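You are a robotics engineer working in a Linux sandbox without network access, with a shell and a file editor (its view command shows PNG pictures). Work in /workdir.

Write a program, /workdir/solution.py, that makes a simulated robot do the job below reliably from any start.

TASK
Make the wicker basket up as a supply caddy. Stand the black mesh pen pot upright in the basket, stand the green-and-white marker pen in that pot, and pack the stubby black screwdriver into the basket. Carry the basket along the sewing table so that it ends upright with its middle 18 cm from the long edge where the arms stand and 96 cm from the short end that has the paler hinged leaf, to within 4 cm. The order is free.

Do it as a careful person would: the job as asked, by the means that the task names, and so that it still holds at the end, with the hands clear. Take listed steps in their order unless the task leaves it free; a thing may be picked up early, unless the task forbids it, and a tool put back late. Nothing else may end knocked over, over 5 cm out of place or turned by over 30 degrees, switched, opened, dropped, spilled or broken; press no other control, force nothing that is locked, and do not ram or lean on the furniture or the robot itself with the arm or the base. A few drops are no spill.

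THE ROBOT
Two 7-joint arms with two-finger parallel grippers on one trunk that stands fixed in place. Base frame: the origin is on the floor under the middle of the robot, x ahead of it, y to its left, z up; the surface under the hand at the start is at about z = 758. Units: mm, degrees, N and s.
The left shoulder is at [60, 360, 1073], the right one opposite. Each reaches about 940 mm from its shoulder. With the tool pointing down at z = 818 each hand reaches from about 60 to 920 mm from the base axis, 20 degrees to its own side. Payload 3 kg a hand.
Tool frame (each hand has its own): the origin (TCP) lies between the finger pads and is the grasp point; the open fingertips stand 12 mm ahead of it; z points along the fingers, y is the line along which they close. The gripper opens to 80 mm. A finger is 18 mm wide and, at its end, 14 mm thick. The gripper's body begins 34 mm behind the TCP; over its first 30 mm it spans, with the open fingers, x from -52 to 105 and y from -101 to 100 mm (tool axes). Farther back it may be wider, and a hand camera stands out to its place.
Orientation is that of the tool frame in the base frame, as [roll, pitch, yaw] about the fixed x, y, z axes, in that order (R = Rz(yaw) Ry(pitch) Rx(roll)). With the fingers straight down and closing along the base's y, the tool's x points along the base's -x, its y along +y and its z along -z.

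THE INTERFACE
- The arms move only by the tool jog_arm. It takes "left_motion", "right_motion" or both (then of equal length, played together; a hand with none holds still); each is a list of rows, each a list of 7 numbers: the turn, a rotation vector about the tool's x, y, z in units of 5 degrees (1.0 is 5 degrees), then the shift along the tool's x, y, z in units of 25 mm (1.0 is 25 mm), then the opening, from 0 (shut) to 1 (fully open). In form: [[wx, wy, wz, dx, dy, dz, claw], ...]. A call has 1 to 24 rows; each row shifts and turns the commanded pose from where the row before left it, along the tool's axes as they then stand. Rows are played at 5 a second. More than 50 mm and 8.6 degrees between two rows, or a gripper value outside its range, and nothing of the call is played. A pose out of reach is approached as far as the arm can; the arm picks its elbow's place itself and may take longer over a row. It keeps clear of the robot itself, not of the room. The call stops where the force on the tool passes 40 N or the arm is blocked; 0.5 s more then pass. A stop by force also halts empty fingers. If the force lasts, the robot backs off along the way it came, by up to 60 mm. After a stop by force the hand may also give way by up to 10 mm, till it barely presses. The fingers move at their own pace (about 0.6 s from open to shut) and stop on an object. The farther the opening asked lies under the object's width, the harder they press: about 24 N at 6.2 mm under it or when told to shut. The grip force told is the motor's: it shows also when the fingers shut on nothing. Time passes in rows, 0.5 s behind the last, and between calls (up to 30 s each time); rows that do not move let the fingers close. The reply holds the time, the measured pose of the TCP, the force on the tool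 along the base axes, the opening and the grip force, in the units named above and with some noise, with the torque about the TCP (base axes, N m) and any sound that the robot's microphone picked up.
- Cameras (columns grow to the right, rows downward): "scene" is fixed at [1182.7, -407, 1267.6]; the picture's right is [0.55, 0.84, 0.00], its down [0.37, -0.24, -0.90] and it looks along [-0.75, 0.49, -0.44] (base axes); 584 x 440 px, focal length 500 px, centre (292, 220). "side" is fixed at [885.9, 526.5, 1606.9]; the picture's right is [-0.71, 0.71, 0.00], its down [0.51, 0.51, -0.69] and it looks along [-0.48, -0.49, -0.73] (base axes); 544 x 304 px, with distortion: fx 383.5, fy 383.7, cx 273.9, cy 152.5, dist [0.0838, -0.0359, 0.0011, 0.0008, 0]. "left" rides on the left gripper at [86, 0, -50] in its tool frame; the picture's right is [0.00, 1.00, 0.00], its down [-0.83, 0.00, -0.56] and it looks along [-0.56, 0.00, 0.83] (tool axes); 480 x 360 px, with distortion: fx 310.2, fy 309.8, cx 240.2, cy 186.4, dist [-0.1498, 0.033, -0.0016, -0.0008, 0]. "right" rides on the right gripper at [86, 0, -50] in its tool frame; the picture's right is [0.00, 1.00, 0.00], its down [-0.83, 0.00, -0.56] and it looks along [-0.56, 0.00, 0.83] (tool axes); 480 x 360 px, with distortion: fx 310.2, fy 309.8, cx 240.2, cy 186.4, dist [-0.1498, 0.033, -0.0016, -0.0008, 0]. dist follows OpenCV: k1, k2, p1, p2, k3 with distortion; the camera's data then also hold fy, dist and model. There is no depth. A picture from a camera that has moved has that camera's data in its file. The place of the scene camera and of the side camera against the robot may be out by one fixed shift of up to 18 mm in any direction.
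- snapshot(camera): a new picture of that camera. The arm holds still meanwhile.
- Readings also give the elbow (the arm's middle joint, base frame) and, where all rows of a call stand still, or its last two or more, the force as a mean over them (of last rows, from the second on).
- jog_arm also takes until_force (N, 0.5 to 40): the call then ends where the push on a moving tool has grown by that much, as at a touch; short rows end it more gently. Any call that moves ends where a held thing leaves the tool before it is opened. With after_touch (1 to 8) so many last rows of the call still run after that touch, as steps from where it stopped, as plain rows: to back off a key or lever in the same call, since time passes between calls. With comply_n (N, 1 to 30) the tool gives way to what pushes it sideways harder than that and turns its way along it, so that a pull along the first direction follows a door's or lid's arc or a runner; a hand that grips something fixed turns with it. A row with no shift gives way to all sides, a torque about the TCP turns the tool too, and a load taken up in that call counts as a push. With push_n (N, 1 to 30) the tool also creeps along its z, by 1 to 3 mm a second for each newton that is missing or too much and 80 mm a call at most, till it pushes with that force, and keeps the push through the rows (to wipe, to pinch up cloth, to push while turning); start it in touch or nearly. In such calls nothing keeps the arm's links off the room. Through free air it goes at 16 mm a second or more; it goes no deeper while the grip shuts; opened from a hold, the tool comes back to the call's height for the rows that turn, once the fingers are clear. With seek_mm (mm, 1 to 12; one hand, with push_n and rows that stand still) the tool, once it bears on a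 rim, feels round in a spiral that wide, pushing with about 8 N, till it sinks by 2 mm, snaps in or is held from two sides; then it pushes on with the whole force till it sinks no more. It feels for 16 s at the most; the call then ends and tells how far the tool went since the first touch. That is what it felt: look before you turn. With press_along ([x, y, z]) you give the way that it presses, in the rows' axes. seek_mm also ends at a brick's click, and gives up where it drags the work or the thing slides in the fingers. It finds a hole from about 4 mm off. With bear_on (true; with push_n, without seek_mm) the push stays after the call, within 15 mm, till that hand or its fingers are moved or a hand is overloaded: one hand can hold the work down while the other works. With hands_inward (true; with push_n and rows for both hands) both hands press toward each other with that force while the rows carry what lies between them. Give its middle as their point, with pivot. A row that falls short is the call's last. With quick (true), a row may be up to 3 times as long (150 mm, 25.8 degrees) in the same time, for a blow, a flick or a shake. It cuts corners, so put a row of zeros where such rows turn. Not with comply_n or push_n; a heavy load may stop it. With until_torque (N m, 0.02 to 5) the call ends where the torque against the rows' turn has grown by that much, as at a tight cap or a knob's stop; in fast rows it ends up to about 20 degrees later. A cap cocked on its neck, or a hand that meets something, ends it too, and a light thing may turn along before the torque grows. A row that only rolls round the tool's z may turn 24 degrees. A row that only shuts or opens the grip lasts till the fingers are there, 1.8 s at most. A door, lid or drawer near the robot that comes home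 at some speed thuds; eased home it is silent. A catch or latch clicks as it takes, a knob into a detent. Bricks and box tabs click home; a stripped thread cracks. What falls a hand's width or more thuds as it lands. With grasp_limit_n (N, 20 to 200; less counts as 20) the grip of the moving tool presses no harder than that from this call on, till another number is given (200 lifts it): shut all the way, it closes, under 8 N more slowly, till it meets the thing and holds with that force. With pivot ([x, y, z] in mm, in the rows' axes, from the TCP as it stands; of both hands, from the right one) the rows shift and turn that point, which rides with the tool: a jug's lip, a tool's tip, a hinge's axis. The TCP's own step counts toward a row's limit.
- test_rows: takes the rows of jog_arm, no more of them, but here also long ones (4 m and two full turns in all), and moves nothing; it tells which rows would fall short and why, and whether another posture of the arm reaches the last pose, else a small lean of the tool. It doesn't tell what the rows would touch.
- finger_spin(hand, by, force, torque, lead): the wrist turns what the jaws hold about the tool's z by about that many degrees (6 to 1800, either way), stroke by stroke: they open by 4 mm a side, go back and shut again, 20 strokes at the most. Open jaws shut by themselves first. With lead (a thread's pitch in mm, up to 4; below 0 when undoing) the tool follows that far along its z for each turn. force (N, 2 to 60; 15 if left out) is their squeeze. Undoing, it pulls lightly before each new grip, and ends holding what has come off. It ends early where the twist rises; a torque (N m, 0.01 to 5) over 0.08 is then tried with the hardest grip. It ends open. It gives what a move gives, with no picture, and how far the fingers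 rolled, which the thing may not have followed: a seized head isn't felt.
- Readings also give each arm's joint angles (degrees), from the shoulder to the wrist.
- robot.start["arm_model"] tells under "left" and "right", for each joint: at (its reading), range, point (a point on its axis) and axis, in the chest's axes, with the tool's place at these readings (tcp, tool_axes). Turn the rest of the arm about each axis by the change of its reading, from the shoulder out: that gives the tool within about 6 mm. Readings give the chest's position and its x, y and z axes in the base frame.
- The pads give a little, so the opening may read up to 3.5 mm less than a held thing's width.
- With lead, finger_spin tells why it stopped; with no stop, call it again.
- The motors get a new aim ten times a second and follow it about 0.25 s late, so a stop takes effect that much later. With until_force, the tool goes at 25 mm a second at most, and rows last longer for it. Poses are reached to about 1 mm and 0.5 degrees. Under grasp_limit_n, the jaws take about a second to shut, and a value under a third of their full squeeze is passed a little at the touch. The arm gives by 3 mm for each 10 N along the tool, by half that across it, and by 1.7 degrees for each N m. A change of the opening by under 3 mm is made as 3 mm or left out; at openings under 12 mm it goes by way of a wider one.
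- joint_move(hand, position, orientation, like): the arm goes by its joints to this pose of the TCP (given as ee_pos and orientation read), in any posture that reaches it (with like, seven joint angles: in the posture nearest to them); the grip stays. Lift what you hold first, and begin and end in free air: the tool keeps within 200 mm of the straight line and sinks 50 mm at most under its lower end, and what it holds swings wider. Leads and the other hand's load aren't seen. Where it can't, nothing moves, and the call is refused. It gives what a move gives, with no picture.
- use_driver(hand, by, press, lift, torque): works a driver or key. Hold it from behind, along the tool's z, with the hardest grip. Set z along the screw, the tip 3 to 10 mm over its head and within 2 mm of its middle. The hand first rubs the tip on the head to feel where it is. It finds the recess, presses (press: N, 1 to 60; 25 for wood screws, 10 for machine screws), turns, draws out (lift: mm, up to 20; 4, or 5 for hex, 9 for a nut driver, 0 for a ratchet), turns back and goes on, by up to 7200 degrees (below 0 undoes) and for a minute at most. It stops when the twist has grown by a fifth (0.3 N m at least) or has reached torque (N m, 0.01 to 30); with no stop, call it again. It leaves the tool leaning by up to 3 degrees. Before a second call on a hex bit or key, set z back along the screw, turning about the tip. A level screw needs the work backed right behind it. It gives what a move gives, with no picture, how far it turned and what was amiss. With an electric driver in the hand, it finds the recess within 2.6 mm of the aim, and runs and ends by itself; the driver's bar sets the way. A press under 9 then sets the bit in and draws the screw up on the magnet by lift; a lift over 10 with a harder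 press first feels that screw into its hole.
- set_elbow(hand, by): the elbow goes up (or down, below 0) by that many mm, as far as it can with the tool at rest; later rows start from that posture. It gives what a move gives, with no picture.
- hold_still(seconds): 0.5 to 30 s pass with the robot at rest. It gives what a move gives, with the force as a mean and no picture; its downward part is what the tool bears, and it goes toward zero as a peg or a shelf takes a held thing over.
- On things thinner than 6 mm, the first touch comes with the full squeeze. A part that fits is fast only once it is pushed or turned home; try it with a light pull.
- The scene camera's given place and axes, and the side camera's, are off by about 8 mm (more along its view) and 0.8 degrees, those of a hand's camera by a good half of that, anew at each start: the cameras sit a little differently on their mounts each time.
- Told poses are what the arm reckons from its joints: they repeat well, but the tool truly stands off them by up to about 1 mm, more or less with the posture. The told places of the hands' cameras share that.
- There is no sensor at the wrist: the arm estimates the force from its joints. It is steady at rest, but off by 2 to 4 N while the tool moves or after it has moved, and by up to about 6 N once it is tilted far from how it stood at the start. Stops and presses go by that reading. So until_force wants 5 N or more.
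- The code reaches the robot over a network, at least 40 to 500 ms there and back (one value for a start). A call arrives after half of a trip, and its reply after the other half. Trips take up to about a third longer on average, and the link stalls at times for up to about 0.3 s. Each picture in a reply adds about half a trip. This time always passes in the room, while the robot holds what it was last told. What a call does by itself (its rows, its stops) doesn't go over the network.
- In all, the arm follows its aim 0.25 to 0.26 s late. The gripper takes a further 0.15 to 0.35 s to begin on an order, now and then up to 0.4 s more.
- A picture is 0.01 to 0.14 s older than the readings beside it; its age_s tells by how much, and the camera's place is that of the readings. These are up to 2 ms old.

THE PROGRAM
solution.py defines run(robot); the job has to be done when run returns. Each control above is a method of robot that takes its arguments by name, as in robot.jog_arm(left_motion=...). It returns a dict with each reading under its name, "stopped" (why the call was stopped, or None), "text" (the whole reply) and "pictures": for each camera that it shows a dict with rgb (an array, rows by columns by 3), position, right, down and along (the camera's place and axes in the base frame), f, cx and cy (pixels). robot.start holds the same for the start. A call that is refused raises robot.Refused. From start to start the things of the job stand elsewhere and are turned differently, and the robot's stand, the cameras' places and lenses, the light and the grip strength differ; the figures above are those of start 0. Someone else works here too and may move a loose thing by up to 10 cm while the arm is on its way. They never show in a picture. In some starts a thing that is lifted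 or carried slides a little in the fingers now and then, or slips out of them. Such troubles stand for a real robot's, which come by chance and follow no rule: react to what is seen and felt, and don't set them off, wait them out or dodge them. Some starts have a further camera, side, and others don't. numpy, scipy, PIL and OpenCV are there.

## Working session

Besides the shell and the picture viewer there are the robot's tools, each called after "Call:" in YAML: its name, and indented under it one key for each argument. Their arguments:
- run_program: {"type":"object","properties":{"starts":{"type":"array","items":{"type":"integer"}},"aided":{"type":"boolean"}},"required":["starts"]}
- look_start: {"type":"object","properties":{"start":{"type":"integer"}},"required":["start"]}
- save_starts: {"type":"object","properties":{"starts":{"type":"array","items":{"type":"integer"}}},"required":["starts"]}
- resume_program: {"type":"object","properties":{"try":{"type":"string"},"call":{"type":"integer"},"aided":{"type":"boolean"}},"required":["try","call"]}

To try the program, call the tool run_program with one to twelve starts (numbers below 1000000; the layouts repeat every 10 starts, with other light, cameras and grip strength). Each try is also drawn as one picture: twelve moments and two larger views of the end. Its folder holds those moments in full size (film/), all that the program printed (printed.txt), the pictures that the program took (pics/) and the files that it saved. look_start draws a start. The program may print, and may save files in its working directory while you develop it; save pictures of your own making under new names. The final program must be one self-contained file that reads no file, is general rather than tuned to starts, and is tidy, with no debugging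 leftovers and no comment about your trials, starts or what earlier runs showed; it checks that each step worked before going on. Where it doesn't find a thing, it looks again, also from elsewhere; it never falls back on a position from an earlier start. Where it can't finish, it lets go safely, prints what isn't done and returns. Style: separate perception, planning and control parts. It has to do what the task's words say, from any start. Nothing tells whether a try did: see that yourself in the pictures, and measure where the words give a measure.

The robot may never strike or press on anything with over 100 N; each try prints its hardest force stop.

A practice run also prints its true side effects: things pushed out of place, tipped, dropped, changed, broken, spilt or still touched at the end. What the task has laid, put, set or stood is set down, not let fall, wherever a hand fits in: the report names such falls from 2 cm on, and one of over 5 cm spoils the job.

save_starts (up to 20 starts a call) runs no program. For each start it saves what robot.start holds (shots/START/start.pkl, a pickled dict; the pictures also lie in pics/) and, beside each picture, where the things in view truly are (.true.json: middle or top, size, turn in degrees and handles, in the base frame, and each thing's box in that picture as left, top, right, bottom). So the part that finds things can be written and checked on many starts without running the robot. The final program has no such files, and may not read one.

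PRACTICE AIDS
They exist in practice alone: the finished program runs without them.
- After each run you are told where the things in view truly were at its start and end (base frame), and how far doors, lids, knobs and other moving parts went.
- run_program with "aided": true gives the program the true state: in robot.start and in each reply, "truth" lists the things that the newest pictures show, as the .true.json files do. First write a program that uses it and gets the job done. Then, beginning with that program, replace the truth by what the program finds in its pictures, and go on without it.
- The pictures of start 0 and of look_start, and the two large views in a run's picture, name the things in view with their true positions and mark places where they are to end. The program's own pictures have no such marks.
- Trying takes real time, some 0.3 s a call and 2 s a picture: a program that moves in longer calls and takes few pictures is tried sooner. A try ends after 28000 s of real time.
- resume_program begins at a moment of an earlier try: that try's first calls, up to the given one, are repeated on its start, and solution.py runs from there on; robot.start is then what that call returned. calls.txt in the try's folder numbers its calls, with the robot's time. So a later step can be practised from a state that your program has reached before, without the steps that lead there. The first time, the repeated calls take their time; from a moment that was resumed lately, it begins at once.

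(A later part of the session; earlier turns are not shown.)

```bash
cd /workdir; ls; ls dev dev/src runs; cat dev/src/00_models.py
```

```text
dev
pics
runs
shots
solution.py
start0
dev:
base.py
camlib.py
colours.py
lg.py
m.png
m0.png
m1.png
m2.png
mont.py
proto1.py
runmont.py
src
summ.py
t1.py

dev/src:
00_models.py
10_perception.py

runs:
002_start0
003_start4
004_start8
005_start1
005_start18
005_start5
005_start6
005_start7
005_start9
"""Make up the wicker basket as a supply caddy and carry it to its place on the sewing table.

The screwdriver is laid in the basket, the pen pot is stood beside it, the marker is stood in
the pot, and both hands carry the basket. Everything is found with the hand cameras, and each
step is chosen from a fresh look at the work, so a step that failed is simply done again.

Lengths are in mm and angles in degrees, in the base frame. A tool pose is the array
[x, y, z, heading, pitch, roll]: with the fingers down, the camera side of the hand faces
`heading`; a positive pitch lifts that side.
"""
import itertools
from dataclasses import dataclass, replace

import cv2
import numpy as np
from scipy.ndimage import map_coordinates
from scipy.spatial.transform import Rotation

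# ======================================================================================
# Models: the job, the things and the robot
# ======================================================================================

TABLE_Z = 758.0
GOAL = (180.0, 960.0)          # the basket's middle, from the long edge and from the leaf's end
GOAL_SLACK = 28.0              # of the 40 mm allowed; the rest covers the error of measuring
TABLE_LENGTH = 1720.0
MACHINE_FROM, MACHINE_HEIGHT = 490.0, 260.0    # the sewing machine, behind the long edge

BASKET, POT, MARKER, DRIVER = "basket", "pen pot", "marker", "screwdriver"
BASKET_RIM = np.array([159.0, 109.0])          # outer half sizes
BASKET_FOOT = np.array([146.0, 96.0])
BASKET_HEIGHT, BASKET_FLOOR, BASKET_WALL, BASKET_CORNER = 100.0, 8.0, 13.0, 28.0
POT_RADIUS, POT_HEIGHT, POT_FLOOR, POT_WALL = 40.0, 98.0, 7.0, 3.5
MARKER_HALF, MARKER_CAP_FROM, MARKER_TAIL_TO = 67.5, 18.5, -59.5
CAP_RADIUS, BARREL_RADIUS, HANDLE_RADIUS = 9.5, 8.5, 17.0
RODS = {MARKER: [(-58.0, 58.0, CAP_RADIUS)],   # capsules along the axis: from, to, radius
        DRIVER: [(-5.0, 20.0, HANDLE_RADIUS), (20.0, 70.0, 3.5)]}
LYING_HEIGHT = {MARKER: 9.0, DRIVER: 16.0, POT: POT_RADIUS}

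HANDS = ("left", "right")
SIDE = {"left": 1.0, "right": -1.0}
OTHER = {"left": "right", "right": "left"}
SHOULDER = {hand: np.array([60.0, 360.0 * SIDE[hand], 1073.0]) for hand in HANDS}
CAMERA_AT = np.array([86.0, 0.0, -50.0])       # in the tool frame
CAMERA_TILT = 34.0                             # the pitch at which a hand camera looks straight down
WRIST_BEHIND = 207.0
FULL_OPENING = 80.0
UP = np.array([0.0, 0.0, 1.0])


class Setback(Exception):
    """A step did not go as planned; the work has to be looked at anew."""


def unit(degrees):
    """Level unit vectors for the given headings."""
    angle = np.radians(degrees)
    return np.stack([np.cos(angle), np.sin(angle), np.zeros_like(angle)], axis=-1)


def heading_of(vector):
    return np.degrees(np.arctan2(vector[..., 1], vector[..., 0]))


def wrapped(degrees, period=360.0):
    return (degrees + period / 2) % period - period / 2


def length(vectors):
    return np.linalg.norm(vectors, axis=-1)


def normalised(vectors):
    return vectors / np.maximum(length(vectors), 1e-9)[..., None]


def grid(*ranges):
    """All combinations of the given values, one per row."""
    return np.stack(np.meshgrid(*ranges, indexing="ij"), axis=-1).reshape(-1, len(ranges)).astype(float)


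def at_height(points, z):
    points = np.asarray(points, float)
    return np.concatenate([points[..., :2], np.broadcast_to(z, points.shape[:-1])[..., None]], axis=-1)


def tool_axes(poses):
    """Rotation matrices of tool poses; their columns are the tool's x, y and z."""
    poses = np.asarray(poses, float)
    angles = np.stack([180.0 + poses[..., 5], -poses[..., 4], poses[..., 3]], axis=-1)
    matrices = Rotation.from_euler("xyz", angles.reshape(-1, 3), degrees=True).as_matrix()
    return matrices.reshape(poses.shape[:-1] + (3, 3))


def shifted(poses, offset):
    poses = np.array(poses, float)
    poses[..., :3] += offset
    return poses


def box_distance(points, half):
    """Signed distance of level points from a rectangle with the basket's round corners."""
    excess = np.abs(points) - (half - BASKET_CORNER)
    return length(np.maximum(excess, 0)) + np.minimum(excess.max(axis=-1), 0) - BASKET_CORNER


@dataclass(frozen=True, eq=False)
class Thing:
    """A thing's pose. Basket: middle of its foot, long side. Pot: middle of its base, toward the
    mouth. Marker: middle, toward the cap. Screwdriver: middle of the grip, toward the tip."""
    kind: str
    origin: np.ndarray
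    axis: np.ndarray
    score: float = 1.0

    @property
    def upright(self):
        return abs(self.axis[2]) > 0.7

    def level_coordinates(self, points):
        """The points along and across the thing's level axis."""
        return (points - self.origin) @ np.stack([self.axis, np.cross(UP, self.axis)], axis=1)

    def covers(self, points, margin=0.0):
        """Whether the points lie over the basket's foot."""
        return box_distance(self.level_coordinates(points), BASKET_FOOT) < margin

    def distance(self, points):
        """Distance of the points from the thing; the basket's floor counts as part of the table."""
        offset = points - self.origin
        if self.kind == BASKET:
            rise = np.clip(offset[..., 2:] / (BASKET_HEIGHT - 15), 0, 1)
            middle = BASKET_FOOT + (BASKET_RIM - BASKET_FOOT) * rise - BASKET_WALL / 2
            beside = np.abs(box_distance(self.level_coordinates(points), middle))
            above = np.maximum(offset[..., 2] - BASKET_HEIGHT + BASKET_WALL / 2, 0)
            return np.hypot(beside, above) - BASKET_WALL / 2
        along = offset @ self.axis
        radial = length(offset - along[..., None] * self.axis)
        if self.kind == POT:
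            beyond = along - np.clip(along, 0, POT_HEIGHT)
            return np.hypot(radial - POT_RADIUS + POT_WALL / 2, beyond) - POT_WALL / 2
        return np.min([np.hypot(radial, along - np.clip(along, start, end)) - radius
                       for start, end, radius in RODS[self.kind]], axis=0)

    def spheres(self):
        """Rows of centre and radius that stand for a small thing in checks for room."""
        if self.kind == POT:
            first = normalised(np.cross(self.axis, [0.3, 1.0, 0.1]))
            ring = unit(np.arange(0, 360, 20.0))[:, :2] @ np.stack([first, np.cross(self.axis, first)])
            centres = np.concatenate([self.origin + ring * (POT_RADIUS - 6) + self.axis * along
                                      for along in np.linspace(6, POT_HEIGHT - 6, 5)])
            return np.c_[centres, np.full(len(centres), 6.0)]
        return np.array([[*(self.origin + self.axis * along), radius]
                         for start, end, radius in RODS[self.kind] for along in np.linspace(start, end, 9)])

    def seen_from(self, pose):
        """The thing in the frame of a tool at this pose."""
        axes = tool_axes(pose)
        return replace(self, origin=(self.origin - pose[:3]) @ axes, axis=self.axis @ axes)

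    def carried_to(self, pose):
        """A thing given in the tool frame, in the base frame."""
        axes = tool_axes(pose)
        return replace(self, origin=pose[:3] + axes @ self.origin, axis=axes @ self.axis)


@dataclass(frozen=True, eq=False)
class Table:
    """The corner where the long edge by the arms meets the leaf's end, and the way inward."""
    corner: np.ndarray
    inward: np.ndarray

    def place(self, from_edge, from_end):
        return (self.corner + np.multiply.outer(from_edge, self.inward)
                + np.multiply.outer(from_end, np.cross(self.inward, UP)))

    def coordinates(self, points):
        offset = points - self.corner
        return offset @ self.inward, offset @ np.cross(self.inward, UP)

    def machine_distance(self, points):
        return np.maximum(MACHINE_FROM - self.coordinates(points)[0], points[..., 2] - TABLE_Z - MACHINE_HEIGHT)


def hand_spheres(opening):
    """Rows of centre and radius, in the tool frame, that stand for a hand and its wrist."""
    gap = opening / 2
    finger = np.vstack([grid([-4, 4], [gap + 5, gap + 9], [7, -2], [5]),
                        grid([-4, 4], [gap + 7, gap + 19], [-13, -25], [6])])
    return np.vstack([finger, finger * [1, -1, 1, 1],
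                      grid([-18, 0, 18], np.linspace(-93, 93, 13), [-42, -66, -92], [8]),
                      grid([-44], [-12, 12], [-42, -60, -78], [8]),
                      [[92, 0, -60, 23], [72, 0, -78, 10], [55, 0, -92, 10],
                       [0, 0, -130, 48], [0, 0, -170, 50], [0, 0, -WRIST_BEHIND, 62]]])


def placed_spheres(spheres, poses):
    """Centres in the base frame of spheres that ride with the tool, for each pose."""
    poses = np.asarray(poses, float)
    return poses[..., None, :3] + spheres[:, :3] @ np.swapaxes(tool_axes(poses), -1, -2)
```

```bash
cd /workdir; cat dev/src/10_perception.py
```

```text
# ======================================================================================
# Perception: a thing's outline is laid over colour maps of the pictures and moved till it fits
# ======================================================================================

SURE = {"table": 0.45, BASKET: 0.4, POT: 0.3, MARKER: 0.45, DRIVER: 0.45, "marker in pot": 0.3, "held marker": 0.5}


def ramp(values, zero, one):
    return np.clip((values - zero) / (one - zero), 0, 1)


def log_colours(rgb):
    """Logarithms of the colour channels, and of red and blue against green."""
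    logs = np.log(cv2.GaussianBlur(rgb.astype(np.float32), (0, 0), 0.8) + 6)
    return logs, logs[..., 0] - logs[..., 1], logs[..., 2] - logs[..., 1]


def wood_tint(rgb):
    """Red and blue against green of the table's wood: the reddest large area of a picture."""
    _, red, blue = log_colours(rgb)
    warm = (blue < -0.15) & (red > 0.1)
    wood = warm & (np.abs(red - np.percentile(red[warm], 75)) < 0.08)
    return float(np.median(red[wood])), float(np.median(blue[wood]))


class View:
    """One picture with its camera, as maps of how much each pixel looks like each material."""

    def __init__(self, picture, tint, robot_spheres):
        self.position = np.asarray(picture["position"], float)
        self.axes = np.array([picture["right"], picture["down"], picture["along"]], float)
        self.focal = picture["f"], picture.get("fy", picture["f"])
        self.centre = picture["cx"], picture["cy"]
        self.dist = picture.get("dist", np.zeros(5))

        logs, red, blue = log_colours(picture["rgb"])
        red, blue = red - tint[0], blue - tint[1]
        yellow = -(red + 1.16 * blue)
        grey = np.minimum(ramp(blue, 0.05, 0.3), ramp(blue, 0.85, 0.6)) * ramp(red, -0.8, -0.65)
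        warm = (blue < 0.15) & (red > -0.35)
        light = logs[..., 1] - np.median(logs[..., 1][warm] if warm.mean() > 0.02 else logs[..., 1])
        self.maps = {
            "wood": ramp(red, -0.27, -0.12) * ramp(blue, 0.35, 0.2) * ramp(red, 0.35, 0.2),
            "wicker": np.minimum(ramp(yellow, 0.06, 0.18), ramp(yellow, 0.55, 0.4)) * ramp(blue, 0.3, 0.18),
            "black": grey * ramp(light, 0.55, 0.15),
            "white": grey * ramp(light, 0.0, 0.5),
            "green": ramp(red, -0.52, -0.75) * ramp(blue, 0.4, 0.22) * ramp(blue, -0.45, -0.3),
            "r": logs[..., 0].copy(), "g": logs[..., 1].copy(), "b": logs[..., 2].copy()}
        hidden = self._hidden_by(robot_spheres, red.shape)
        for values in self.maps.values():
            values[hidden] = np.nan

    def _hidden_by(self, spheres, shape):
        mask = np.zeros(shape, np.uint8)
        columns, rows = self.project(spheres[:, :3])
        radii = self.focal[0] * spheres[:, 3] / np.maximum((spheres[:, :3] - self.position) @ self.axes[2], 1)
        for column, row, radius in zip(columns, rows, radii):
            if abs(column) + abs(row) < 2000:
                cv2.circle(mask, (int(column), int(row)), int(radius), 1, -1)
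        return mask > 0

    def project(self, points):
        """Columns and rows of the points; those behind the camera land far outside."""
        local = (points - self.position) @ self.axes.T
        depth = np.maximum(local[..., 2], 1e-3)
        x, y = np.clip(local[..., 0] / depth, -9, 9), np.clip(local[..., 1] / depth, -9, 9)
        k1, k2, p1, p2, k3 = self.dist
        r2 = x * x + y * y
        gain = 1 + r2 * (k1 + r2 * (k2 + r2 * k3))
        column = self.centre[0] + self.focal[0] * (x * gain + 2 * p1 * x * y + p2 * (r2 + 2 * x * x))
        row = self.centre[1] + self.focal[1] * (y * gain + p1 * (r2 + 2 * y * y) + 2 * p2 * x * y)
        return np.where((r2 < 2.5) & (local[..., 2] > 20), column, -1e4), row

    def sample(self, material, points):
        """The map's values at the points; NaN where they are not in sight."""
        columns, rows = self.project(points)
        return map_coordinates(self.maps[material], [rows, columns], order=1, cval=np.nan)

    def contrast(self, material, inner, outer, needed=0.7):
        """How much more of the material the inner probes meet than their outer partners."""
        return mean_in_sight(self.sample(material, inner) - self.sample(material, outer), needed)


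def mean_in_sight(values, needed):
    """Mean over the last axis, marked down where less than the needed share is in sight."""
    return np.nansum(values, axis=-1) / np.maximum(np.isfinite(values).sum(axis=-1), needed * values.shape[-1])


def best_fit(score, seeds, steps, keep=5):
    """The parameters with the highest score, and that score, climbing from the best seeds."""
    if not len(seeds):
        return np.zeros(len(steps)), 0.0
    values = np.concatenate([score(seeds[i:i + 2000]) for i in range(0, len(seeds), 2000)])
    moves = grid(*[[0, -1, 1]] * len(steps)) * steps
    fits = []
    for parameters in seeds[np.argsort(-values)[:keep]]:
        for scale in (1.0, 0.5, 0.25, 0.125):
            for _ in range(8):
                trials = parameters + moves * scale
                values = score(trials)
                parameters = trials[values.argmax()]
                if values.argmax() == 0:
                    break
        fits.append((parameters, float(values.max())))
    return max(fits, key=lambda fit: fit[1])


def find_table(view):
    """The table's corner at the end that has the pale leaf, or None."""
    edge = [((depth, along), (-depth, along)) for along in np.arange(40, 600, 25) for depth in (3, 12)]
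    end = [((across, depth), (across, -depth)) for across in np.arange(40, 290, 15) for depth in (3, 12)]

    def probes(corners, offsets):
        inward = unit(corners[:, 2])[:, None]
        offsets = np.asarray(offsets, float)
        return (at_height(corners, TABLE_Z)[:, None] + offsets[:, :1] * inward
                + offsets[:, 1:] * np.cross(inward, UP))

    def score(corners):
        return sum(view.contrast("wood", *(probes(corners, side) for side in zip(*pairs)), needed=0.5)
                   for pairs in (edge, end)) / 2

    seeds = grid(np.arange(300, 650, 14), np.arange(450, 1100, 14), np.arange(-15, 16, 3))
    corner, quality = best_fit(score, seeds, [8, 8, 1.5])
    leaf = view.sample("wicker", probes(corner[None], grid(np.arange(350, 450, 15), np.arange(50, 230, 15))))
    if quality < SURE["table"] or mean_in_sight(leaf, 0.1)[0] < 0.15:
        return None
    return Table(at_height(corner, TABLE_Z), unit(corner[2]))


def basket_fit(view, poses, widths):
    """How well wicker fills the outline that a basket at each (x, y, heading) would have."""
    outward = unit(np.r_[np.repeat([0, 180], 9), np.repeat([90, 270], 13), 45, 135, 225, 315].astype(float))[:, :2]
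    spread = np.r_[np.tile(np.linspace(-1, 1, 9), 2), np.tile(np.linspace(-1, 1, 13), 2), np.zeros(4)]
    sign = np.where(np.abs(outward) > 0.1, np.sign(outward), spread[:, None])
    frames = np.stack([unit(poses[:, 2]), unit(poses[:, 2] + 90)], axis=1)
    rim_z = TABLE_Z + BASKET_HEIGHT - BASKET_WALL / 2
    rim, foot = (at_height(poses, z)[:, None] + (sign * (half - BASKET_CORNER) + outward * BASKET_CORNER) @ frames
                 for half, z in ((BASKET_RIM, rim_z), (BASKET_FOOT, TABLE_Z + 5)))
    normals = outward @ frames
    foot = view.position + (foot - view.position) * (view.position[2] - rim_z) / (view.position[2] - TABLE_Z - 5)
    outline = rim + normals * np.maximum(((foot - rim) * normals).sum(axis=-1, keepdims=True), 0)
    inner, outer = (np.concatenate([outline + normals * side * width for width in widths], axis=1) for side in (-1, 1))
    return view.contrast("wicker", inner, outer, needed=0.5)


def find_basket(views, spots, headings):
    """The basket that fits best, with its middle near one of the spots."""
    def score(widths):
        return lambda poses: np.mean([basket_fit(view, poses, widths) for view in views], axis=0)

    seeds = np.c_[np.repeat(spots[:, :2], len(headings), axis=0), np.tile(headings, len(spots))]
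    rough, _ = best_fit(score((10, 24)), seeds, [10, 10, 4], keep=3)
    pose, quality = best_fit(score((2.5, 5, 9)), rough[None], [4, 4, 1.5])
    return Thing(BASKET, at_height(pose, TABLE_Z), unit(pose[2]), quality)


def rod_probes(view, origins, axes, stations):
    """Points at (along, across) on rods, across being the way their outline is seen from the view."""
    stations = np.asarray(stations, float)
    across = normalised(np.cross(axes, origins - view.position))
    return origins[:, None] + stations[:, :1] * axes[:, None] + stations[:, 1:] * across[:, None]


def rod_contrast(view, origins, axes, material, pairs, needed=0.7):
    inner, outer = (rod_probes(view, origins, axes, side) for side in zip(*pairs))
    return view.contrast(material, inner, outer, needed)


def flanks(alongs, inner, outer):
    return [((along, side * inner), (along, side * outer)) for along in alongs for side in (-1, 1)]


def marker_fit(view, origins, axes):
    """How well a green cap and a white barrel lie where each of these markers has them."""
    cap = flanks(np.arange(24, 64, 6), 5.5, 13.5) + [((63, 0), (73, 0)), ((23, 0), (13, 0))] * 2
    barrel = flanks(np.arange(-54, 13, 8), 5, 12.5) + [((-55, 0), (-64, 0)), ((12, 0), (23, 0))] * 2
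    parts = [rod_contrast(view, origins, axes, "green", cap, 0.5), rod_contrast(view, origins, axes, "white", barrel, 0.5)]
    return (np.min(parts, axis=0) + np.mean(parts, axis=0)) / 2


def driver_fit(view, origins, axes):
    """How well a black grip with a thin shaft lies where each of these screwdrivers has them."""
    grip = (flanks([-12, -4, 4, 12], 13.5, 22) + flanks([-8, 8], 5, 30) + flanks([22, 31], 9.5, 19)
            + [((-17, across), (-28, across)) for across in (-7, 0, 7)] + [((32, across), (43, 1.5 * across)) for across in (-7, 7)])
    shaft = flanks(np.arange(44, 72, 4), 0.5, 8)
    return (0.75 * rod_contrast(view, origins, axes, "black", grip)
            + 0.25 * sum(rod_contrast(view, origins, axes, material, shaft, 0.4) for material in ("black", "white")).clip(max=1))


def pot_fit(view, origins, axes):
    """How well a solid base and a thin rim lie where each of these pots has them."""
    first = normalised(np.cross(axes, [0.013, 0.007, 1.0]))
    circle = unit(np.arange(0, 360, 12.0))
    radial = circle[:, :1] * first[:, None] + circle[:, 1:2] * np.cross(axes, first)[:, None]
    tangent = np.cross(axes[:, None], radial)

    def ring(along, radius):
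        points = (origins + axes * along)[:, None] + radial * radius
        across = normalised(np.cross(tangent, points - view.position))
        return points, across * np.sign((across * radial).sum(axis=-1, keepdims=True))

    rim, across = ring(POT_HEIGHT - 2, POT_RADIUS - 1.5)
    ridge = sum(view.contrast("black", rim, rim + across * side, 0.5) for side in (-6, 6)) / 2
    base, across = ring(POT_FLOOR, POT_RADIUS)
    disc = sum(view.contrast("black", base - across * inner, base + across * outer, 0.5)
               for inner, outer in ((3, 5), (6, 10))) / 2
    return (np.minimum(ridge, disc) + ridge + disc) / 3


def support_height(points, basket):
    """Height of what lies under the points: the basket's floor or the table."""
    return TABLE_Z + BASKET_FLOOR * basket.covers(at_height(points, TABLE_Z))


def find_resting(view, kind, spots, basket):
    """The marker, screwdriver or pot that fits best, resting near one of the spots."""
    fit, material, anchor = {MARKER: (marker_fit, "green", 43.0), DRIVER: (driver_fit, "black", 0.0),
                             POT: (pot_fit, "black", 0.0)}[kind]

    def lying(poses):
        axes = unit(poses[:, 2])
        return at_height(poses, support_height(poses, basket) + LYING_HEIGHT[kind]) - anchor * axes, axes

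    def standing(poses):
        return at_height(poses, support_height(poses, basket)), np.tile(UP, (len(poses), 1))

    def search(posture, height, headings, steps):
        likely = spots[view.sample(material, at_height(spots, support_height(spots, basket) + height)) > 0.4]
        seeds = np.c_[np.repeat(likely[:, :2], len(headings), axis=0), np.tile(headings, len(likely))]
        pose, quality = best_fit(lambda poses: fit(view, *posture(poses)), seeds, steps)
        origins, axes = posture(pose[None])
        return Thing(kind, origins[0], axes[0], quality)

    if kind == POT:
        pot = search(standing, POT_FLOOR, [0.0], [4, 4, 0])
        if pot.score > SURE[POT]:
            return pot
    return search(lying, LYING_HEIGHT[kind], np.arange(0, 360, 10.0), [4, 4, 5])


def find_marker_in_pot(views, pots):
    """The marker that fits best among those standing in the pot; each view has its own fix of the pot."""
    depth = POT_HEIGHT - POT_FLOOR
    play = POT_RADIUS - POT_WALL - BARREL_RADIUS + 2

    def posture(rests, pot, cap_up):
        foot = pot.origin + at_height(rests[:, :2], POT_FLOOR + 2)
        rising = normalised(at_height(rests[:, 2:] - rests[:, :2], depth))
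        return foot + rising * MARKER_HALF, rising * cap_up

    def score(rests, cap_up):
        fits = [marker_fit(view, *posture(rests, pot, cap_up)) for view, pot in zip(views, pots)]
        inside = np.maximum(length(rests[:, :2]), length(rests[:, 2:])) <= play
        return (np.min(fits, axis=0) + np.mean(fits, axis=0)) / 2 * inside

    seeds = grid(*[np.arange(-28, 29, 7)] * 4)
    seeds = seeds[np.maximum(length(seeds[:, :2]), length(seeds[:, 2:])) <= play]
    fits = {cap_up: best_fit(lambda rests: score(rests, cap_up), seeds, [4] * 4) for cap_up in (-1, 1)}
    cap_up = max(fits, key=lambda way: fits[way][1])
    origins, axes = posture(fits[cap_up][0][None], pots[0], cap_up)
    return Thing(MARKER, origins[0], axes[0], fits[cap_up][1])


def find_held_marker(view, pose, expected):
    """The marker in the fingers, in the tool frame. Its width in the picture gives its distance."""
    axes = tool_axes(pose)
    way = np.sign(expected.origin @ expected.axis)       # +1: the cap points away from the fingers
    stations = np.r_[np.arange(-56, 14, 4.0), np.arange(22, 66, 4.0)]
    radii = np.where(stations > MARKER_CAP_FROM, CAP_RADIUS, BARREL_RADIUS)
    edges = [np.vstack([np.c_[stations, side * (radii + gap)] for side in (-1, 1)]) for gap in (-0.9, 0.9)]
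    joint = [((MARKER_CAP_FROM + gap, across), (MARKER_CAP_FROM - gap, across)) for gap in (1, 3, 7) for across in (-4, 0, 4)]

    def posture(holds):
        """Rows of slope, reach of the middle, offset in the fingers' plane, offset and skew across it."""
        slope = np.radians(holds[:, 0])
        outward = normalised(np.c_[np.cos(slope), np.radians(holds[:, 4]), np.sin(slope)])
        beside = np.c_[-np.sin(slope), np.zeros(len(holds)), np.cos(slope)]
        return outward * holds[:, 1:2] + beside * holds[:, 2:3] + holds[:, 3:4] * [0, 1, 0], outward * way

    def in_base(holds):
        origins, directions = posture(holds)
        return pose[:3] + origins @ axes.T, directions @ axes.T

    def score(holds):
        origins, directions = in_base(holds)
        inner, outer = (rod_probes(view, origins, directions, side) for side in edges)
        step = sum(np.abs(view.sample(colour, inner) - view.sample(colour, outer)) for colour in "rgb")
        outline = mean_in_sight(np.tanh(step / 0.8), 0.4)
        body = rod_probes(view, origins, directions, np.c_[stations, np.zeros(len(stations))])
        green = view.sample("green", body)
        colours = mean_in_sight(np.where(stations > MARKER_CAP_FROM, green, 1 - green), 0.4)
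        return (2 * outline + colours + rod_contrast(view, origins, directions, "green", joint)) / 4

    seeds = grid(np.arange(-8, 125, 6), np.arange(30, 67, 6), [-6, 0, 6, 12], np.arange(-7, 7.1, 1), [0])
    hold, quality = best_fit(score, seeds, [3, 2, 2, 0.6, 0.8], keep=6)
    origins, directions = posture(hold[None] * [1, 1, 1, 0, 0])
    return Thing(MARKER, origins[0], directions[0], quality)


def clutter_at(views, points):
    """From 0 to 1, how surely something other than bare wood covers the table at the points."""
    wood = np.array([view.sample("wood", at_height(points, TABLE_Z)) for view in views])
    return 1 - np.where(np.isfinite(wood).any(axis=0), np.nan_to_num(wood).max(axis=0), 0.8)
```

```bash
cd /workdir; cat dev/base.py dev/proto1.py
```

```text
import pickle, time
import numpy as np, cv2
from scipy.spatial.transform import Rotation as Rot, Slerp
np.set_printoptions(precision=1, suppress=True, linewidth=160)

def frame(heading, pitch=0.0, roll=0.0):
    """tool x heads `heading`; pitch>0 lifts the camera side (z leans toward the heading)"""
    h=np.radians(heading)
    x=np.array([np.cos(h),np.sin(h),0]); z=np.array([0,0,-1.]); y=np.cross(z,x)
    return np.c_[x,y,z] @ Rot.from_euler('y',pitch,degrees=True).as_matrix() @ Rot.from_euler('x',roll,degrees=True).as_matrix()

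class Bot:
    def __init__(s, robot):
        s.r=robot; s.st=dict(robot.start); s.claw={'left':1.0,'right':1.0}; s.shots=[]
    def pose(s,h):
        return np.array(s.st[h+'_ee_pos'],float), Rot.from_euler('xyz',s.st[h+'_orientation'],degrees=True).as_matrix()
    def rows(s,h,way,step=35,turn=7.5,claw=None,n=None):
        p,R=s.pose(h); out=[]
        c=s.claw[h] if claw is None else claw
        for q,Q in way:
            q=np.array(q,float); w=Rot.from_matrix(R.T@Q).as_rotvec()
            k=n or max(1,int(np.ceil(max(np.linalg.norm(q-p)/step,np.degrees(np.linalg.norm(w))/turn))))
            d=(q-p)/k
            for i in range(k):
                out.append([*(np.degrees(w)/k/5),*(R.T@d/25),c]); R=R@Rot.from_rotvec(w/k).as_matrix()
            p=q
        return [[float(v) for v in r] for r in out]
    def play(s,rows,**kw):
        n=max(len(r) for r in rows.values())
        for h in rows:
            s.claw[h]=rows[h][-1][6]
            rows[h]=rows[h]+[[0,0,0,0,0,0,s.claw[h]]]*(n-len(rows[h]))
        for i in range(0,n,24):
            t=time.time()
            r=s.r.jog_arm(**{h+'_motion':rows[h][i:i+24] for h in rows},**kw); s.st.update(r)
            if r['stopped']: print('STOP',r['stopped']); break
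        for h in rows: print('  t=%.1f'%r['time'],h,r[h+'_ee_pos'],r[h+'_orientation'],'F',r[h+'_contact_force'],'M',r[h+'_moment'],'o',r[h+'_opening'],r[h+'_grasp_force'],'q',r[h+'_joint angles'])
        return r
    def go(s,h,*way,step=35,turn=7.5,claw=None,**kw):
        return s.play({h:s.rows(h,way,step,turn,claw)},**kw)
    def grip(s,h,c,**kw):
        hs=[h] if isinstance(h,str) else h
        return s.play({h:[[0,0,0,0,0,0,c]] for h in hs},**kw)
    def snap(s,c):
        r=s.r.snapshot(camera=c); s.st.update(r); return r
    def truth(s):
        t=s.st['truth']
        return {x['name']:x for x in (t['things'] if isinstance(t,dict) else t)}
    def look(s,h,cam,heading=180,pitch=34):
        R=frame(heading,pitch); p=np.array(cam,float)-R@[86,0,-50]
        s.go(h,(p,R),step=45,turn=8); s.r.hold_still(seconds=0.5); return s.snap(h)

SH={'left':np.array([60,360.]),'right':np.array([60,-360.])}
def unit(a): return np.array([np.cos(np.radians(a)),np.sin(np.radians(a)),0])
UP=np.array([0,0,1.])
def pick_heading(h,p,opts):
    d=np.array(p[:2])-SH[h]; az=np.degrees(np.arctan2(d[1],d[0]))
    mid=az+(200 if h=='right' else 160)
    c=[o+360*k for o in opts for k in (-1,0,1,2)]
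    return min(c,key=lambda x:abs(x-mid))
class B2(Bot):
    def __init__(s,r):
        super().__init__(r); s.a={'left':np.array([180.,0,0]),'right':np.array([180.,0,0])}
    def way(s,h,p,a):
        p0=s.pose(h)[0]; a=np.array(a,float); a0=s.a[h]; n=max(1,int(np.ceil(np.abs(a-a0).max()/30)))
        s.a[h]=a
        return [(p0+(np.array(p)-p0)*t,frame(*(a0+(a-a0)*t))) for t in np.linspace(0,1,n+1)[1:]]
    def to(s,h,p,a,**kw):
        return s.go(h,*s.way(h,p,a),**kw)
    def both(s,L,R,step=30,claw=None,**kw):
        w={'left':s.way('left',*L),'right':s.way('right',*R)}
        return s.play({h:s.rows(h,w[h],step=step,claw=claw) for h in w},**kw)
    def show(s,lab):
        T=s.truth(); print('##',lab,[(n[:6],T[n]['centre'],T[n]['yaw'],T[n]['tilt']) for n in ('pen pot','marker pen','stubby screwdriver','finished-work basket') if n in T]); return T

_log=open('log.txt','w')
def print(*a):
    _log.write(' '.join(map(str,a))+'\n'); _log.flush()
def run(robot):
    b=B2(robot); T=b.show('start')
    B=np.array(T['finished-work basket']['centre']); by=T['finished-work basket']['yaw']%180
    al=unit(by); ac=unit(by-90)
    b.to('left',[450,450,1100],[180,0,0])
    # screwdriver
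    sd=T['stubby screwdriver']; p=np.array(sd['handles'][0]); a=[pick_heading('right',p,[sd['yaw'],sd['yaw']+180]),0,0]
    b.to('right',p+UP*150,a,claw=0.8); b.snap('right'); T=b.show('hover')
    b.to('right',p,a,step=20); b.snap('right'); b.grip('right',0); b.to('right',p+UP*130,a,step=25); b.snap('right'); b.show('sd lifted')
    q=B-al*28+ac*27; a=[by+90,0,0]; q[2]=904
    b.to('right',q,a,step=25); b.snap('right'); b.show('sd over')
    q[2]=795; b.to('right',q,a,step=20); q[2]=776; b.to('right',q,a,step=4,until_force=5); b.show('sd down'); b.snap('scene')
    b.grip('right',0.65); q[2]=950; b.to('right',q,a); b.snap('right'); b.show('sd placed')
    b.to('right',[500,-350,1000],[180,0,0],claw=1)
    # pot
    T=b.truth(); P=np.array(T['pen pot']['centre']); a=[by+90,0,0]; p=P+al*39; p[2]=838
    b.to('left',p+UP*100,a,claw=0.5); b.snap('left'); b.show('hover')
    b.to('left',p,a,step=20); b.snap('left'); b.grip('left',0); b.to('left',p+UP*120,a,step=25); b.snap('left'); b.show('pot lifted')
    Q=B+al*42+ac*10; q=Q+al*39; q[2]=958; b.to('left',q,a,step=25); b.snap('left'); b.show('pot over')
    q[2]=858; b.to('left',q,a,step=20); q[2]=838; b.to('left',q,a,step=4,until_force=5); b.show('pot down')
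    b.grip('left',0.35); q[2]=960; b.to('left',q,a); b.snap('left'); b.show('pot placed')
    b.to('left',[450,500,1100],[180,0,0],claw=1)
    # marker
    T=b.truth(); m=T['marker pen']; M=np.array(m['centre']); h=pick_heading('right',M,[m['yaw'],m['yaw']+180])
    if abs(h-180)<50 and M[0]>750: h+=180
    p=M-unit(h)*46; p[2]=775; a=[h,32,0]
    b.to('right',p+UP*120,a,claw=0.6); b.snap('right'); b.show('hover')
    b.to('right',p,a,step=20); b.show('at'); b.grip('right',0); b.to('right',p+UP*60,a,step=25); b.snap('right'); b.show('marker lifted')
    b.to('right',[600,-300,1000],[h,0,0],step=25); b.show('m up'); b.to('right',[600,-250,1010],[by+180,-48,0],step=25); b.snap('right'); b.show('marker turned')
    P=np.array(b.truth()['pen pot']['centre']); lean=10; d=-al*np.sin(np.radians(lean))-UP*np.cos(np.radians(lean))
    foot=P-al*10; foot[2]=775
    g=foot-d*113-al*8; a=[by+180,-48,0]
    b.to('right',g-d*115,a,step=25); b.snap('right'); b.show('marker over'); b.snap('scene')
    b.to('right',g-d*12,a,step=15); b.snap('right'); b.to('right',g+d*10,a,step=4,until_force=5); b.show('marker down'); b.snap('scene')
    b.grip('right',0.5); b.show('released'); b.to('right',b.pose('right')[0]-frame(*a)[:,2]*30+UP*60,a,step=15); b.snap('right'); b.show('marker placed')
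    b.to('right',[580,-250,1050],[270,0,0]); b.to('right',[580,-250,1050],[180,0,0])
    # basket
    T=b.truth(); B=np.array(T['finished-work basket']['centre']); B[2]=840
    aL=[by+90,0,5]; aR=[by+90,0,-5]
    L=B+al*154; R=B-al*154
    b.both((L+UP*100,aL),(R+UP*100,aR),claw=0.6); b.snap('left'); b.snap('right')
    b.both((L,aL),(R,aR),step=15); b.snap('left'); b.snap('right'); b.grip(['left','right'],0); b.show('gripped')
    b.both((L+UP*35,aL),(R+UP*35,aR),step=8); robot.hold_still(seconds=1); b.show('basket lifted'); b.snap('scene'); b.snap('left')
    tf=T['table front']['top']; s=np.array([tf[0],tf[1]-100,840])-B
    b.both((L+s+UP*35,aL),(R+s+UP*35,aR),step=15); b.show('carried'); b.snap('scene')
    b.both((L+s-UP*8,aL),(R+s-UP*8,aR),step=4,until_force=6); b.show('down')
    b.grip(['left','right'],0.55); b.both((L+s+UP*120,aL),(R+s+UP*120,aR)); b.snap('left'); b.snap('right'); b.show('end')
```

```bash
cd /workdir; ls runs/003_start4 runs/003_start4/pics | head -60; cat runs/003_start4/pics/$(ls runs/003_start4/pics | grep json | head -1); echo; cat dev/camlib.py; cat dev/runmont.py; cat dev/mont.py; ls shots/0; cat shots/0/*left*.true.json | head -c 2500
```

```text
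runs/003_start4:
calls.txt
film
film.png
pics
printed.txt
solution.py

runs/003_start4/pics:
000_left.json
000_left.png
000_right.json
000_right.png
000_scene.json
000_scene.png
000_side.json
000_side.png
003_left.json
003_left.png
007_right.json
007_right.png
010_left.json
010_left.png
014_left.json
014_left.png
018_left.json
018_left.png
021_left.json
021_left.png
025_left.json
025_left.png
028_right.json
028_right.png
032_right.json
032_right.png
036_right.json
036_right.png
039_right.json
039_right.png
040_scene.json
040_scene.png
{"position": [503.0, 284.0, 1151.6], "right": [-0.0003, 1.0, -0.0011], "down": [0.827, 0.0009, 0.5622], "along": [0.5622, -0.0007, -0.827], "f": 310.2, "cx": 240.2, "cy": 186.4, "fy": 309.8, "dist": [-0.1498, 0.033, -0.0016, -0.0008, 0], "model": "radial", "age_s": 0.032}
import json, numpy as np, cv2
class Cam:
    def __init__(s,d):
        s.rgb=d['rgb']; s.p=np.array(d['position'],float)
        s.R=np.array([d['right'],d['down'],d['along']],float)
        s.f=np.array([d['f'],d.get('fy',d['f'])]); s.c=np.array([d['cx'],d['cy']]); s.k=np.array(d.get('dist',[0]*5),float)
    def project(s,P):
        q=(np.asarray(P,float)-s.p)@s.R.T
        x=q[...,0]/q[...,2]; y=q[...,1]/q[...,2]; r=x*x+y*y; k=s.k
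        g=1+k[0]*r+k[1]*r*r+k[4]*r**3
        return np.stack([x*g+2*k[2]*x*y+k[3]*(r+2*x*x), y*g+k[2]*(r+2*y*y)+2*k[3]*x*y],-1)*s.f+s.c
    def ortho(s,c,half,z,res):
        xs=np.arange(c[0]-half[0],c[0]+half[0],res); ys=np.arange(c[1]-half[1],c[1]+half[1],res)
        X,Y=np.meshgrid(xs,ys,indexing='ij'); uv=s.project(np.stack([X,Y,np.full_like(X,z)],-1)).astype(np.float32)
        return cv2.remap(s.rgb,uv[...,0],uv[...,1],cv2.INTER_CUBIC)
def load(f):
    d=json.load(open(f[:-4]+'.json')); d['rgb']=cv2.imread(f)[...,::-1].copy(); return d
import sys, glob, os, cv2
sys.path.insert(0,'/workdir/dev')
from mont import sheet
d=sys.argv[1]; a=int(sys.argv[2]) if len(sys.argv)>2 else 1; b=int(sys.argv[3]) if len(sys.argv)>3 else 9999
cols=int(sys.argv[4]) if len(sys.argv)>4 else 4
fs=[f for f in sorted(glob.glob(d+'/pics/*.png')) if a<=int(os.path.basename(f)[:3])<=b]
cv2.imwrite('/workdir/dev/m.png', sheet([(os.path.basename(f)[:-4],cv2.imread(f)) for f in fs],cols,480,360))
print(len(fs))
import pickle, sys, numpy as np, cv2
def sheet(imgs, cols, w, h):
    rows=(len(imgs)+cols-1)//cols
    out=np.zeros((rows*h,cols*w,3),np.uint8)
    for i,(lab,im) in enumerate(imgs):
        s=min(w/im.shape[1],h/im.shape[0])
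        r=cv2.resize(im,None,fx=s,fy=s,interpolation=cv2.INTER_AREA if s<1 else cv2.INTER_CUBIC)
        r=r[:h,:w].copy()
        cv2.putText(r,lab,(4,16),0,0.55,(255,255,0),2)
        out[(i//cols)*h:(i//cols)*h+r.shape[0],(i%cols)*w:(i%cols)*w+r.shape[1]]=r
    return out
if __name__=='__main__':
    name=sys.argv[1]; imgs=[]
    for s in sys.argv[2:]:
        d=pickle.load(open(f'shots/{s}/start.pkl','rb'))
        for c in ['scene','right','left','side']:
            imgs.append((f'{s} {c}', d['pictures'][c]['rgb'] if c in d['pictures'] else np.zeros((360,480,3),np.uint8)))
    cv2.imwrite(name, sheet(imgs,4,480,360)[...,::-1])
pics
start.pklcat: 'shots/0/*left*.true.json': No such file or directory
```

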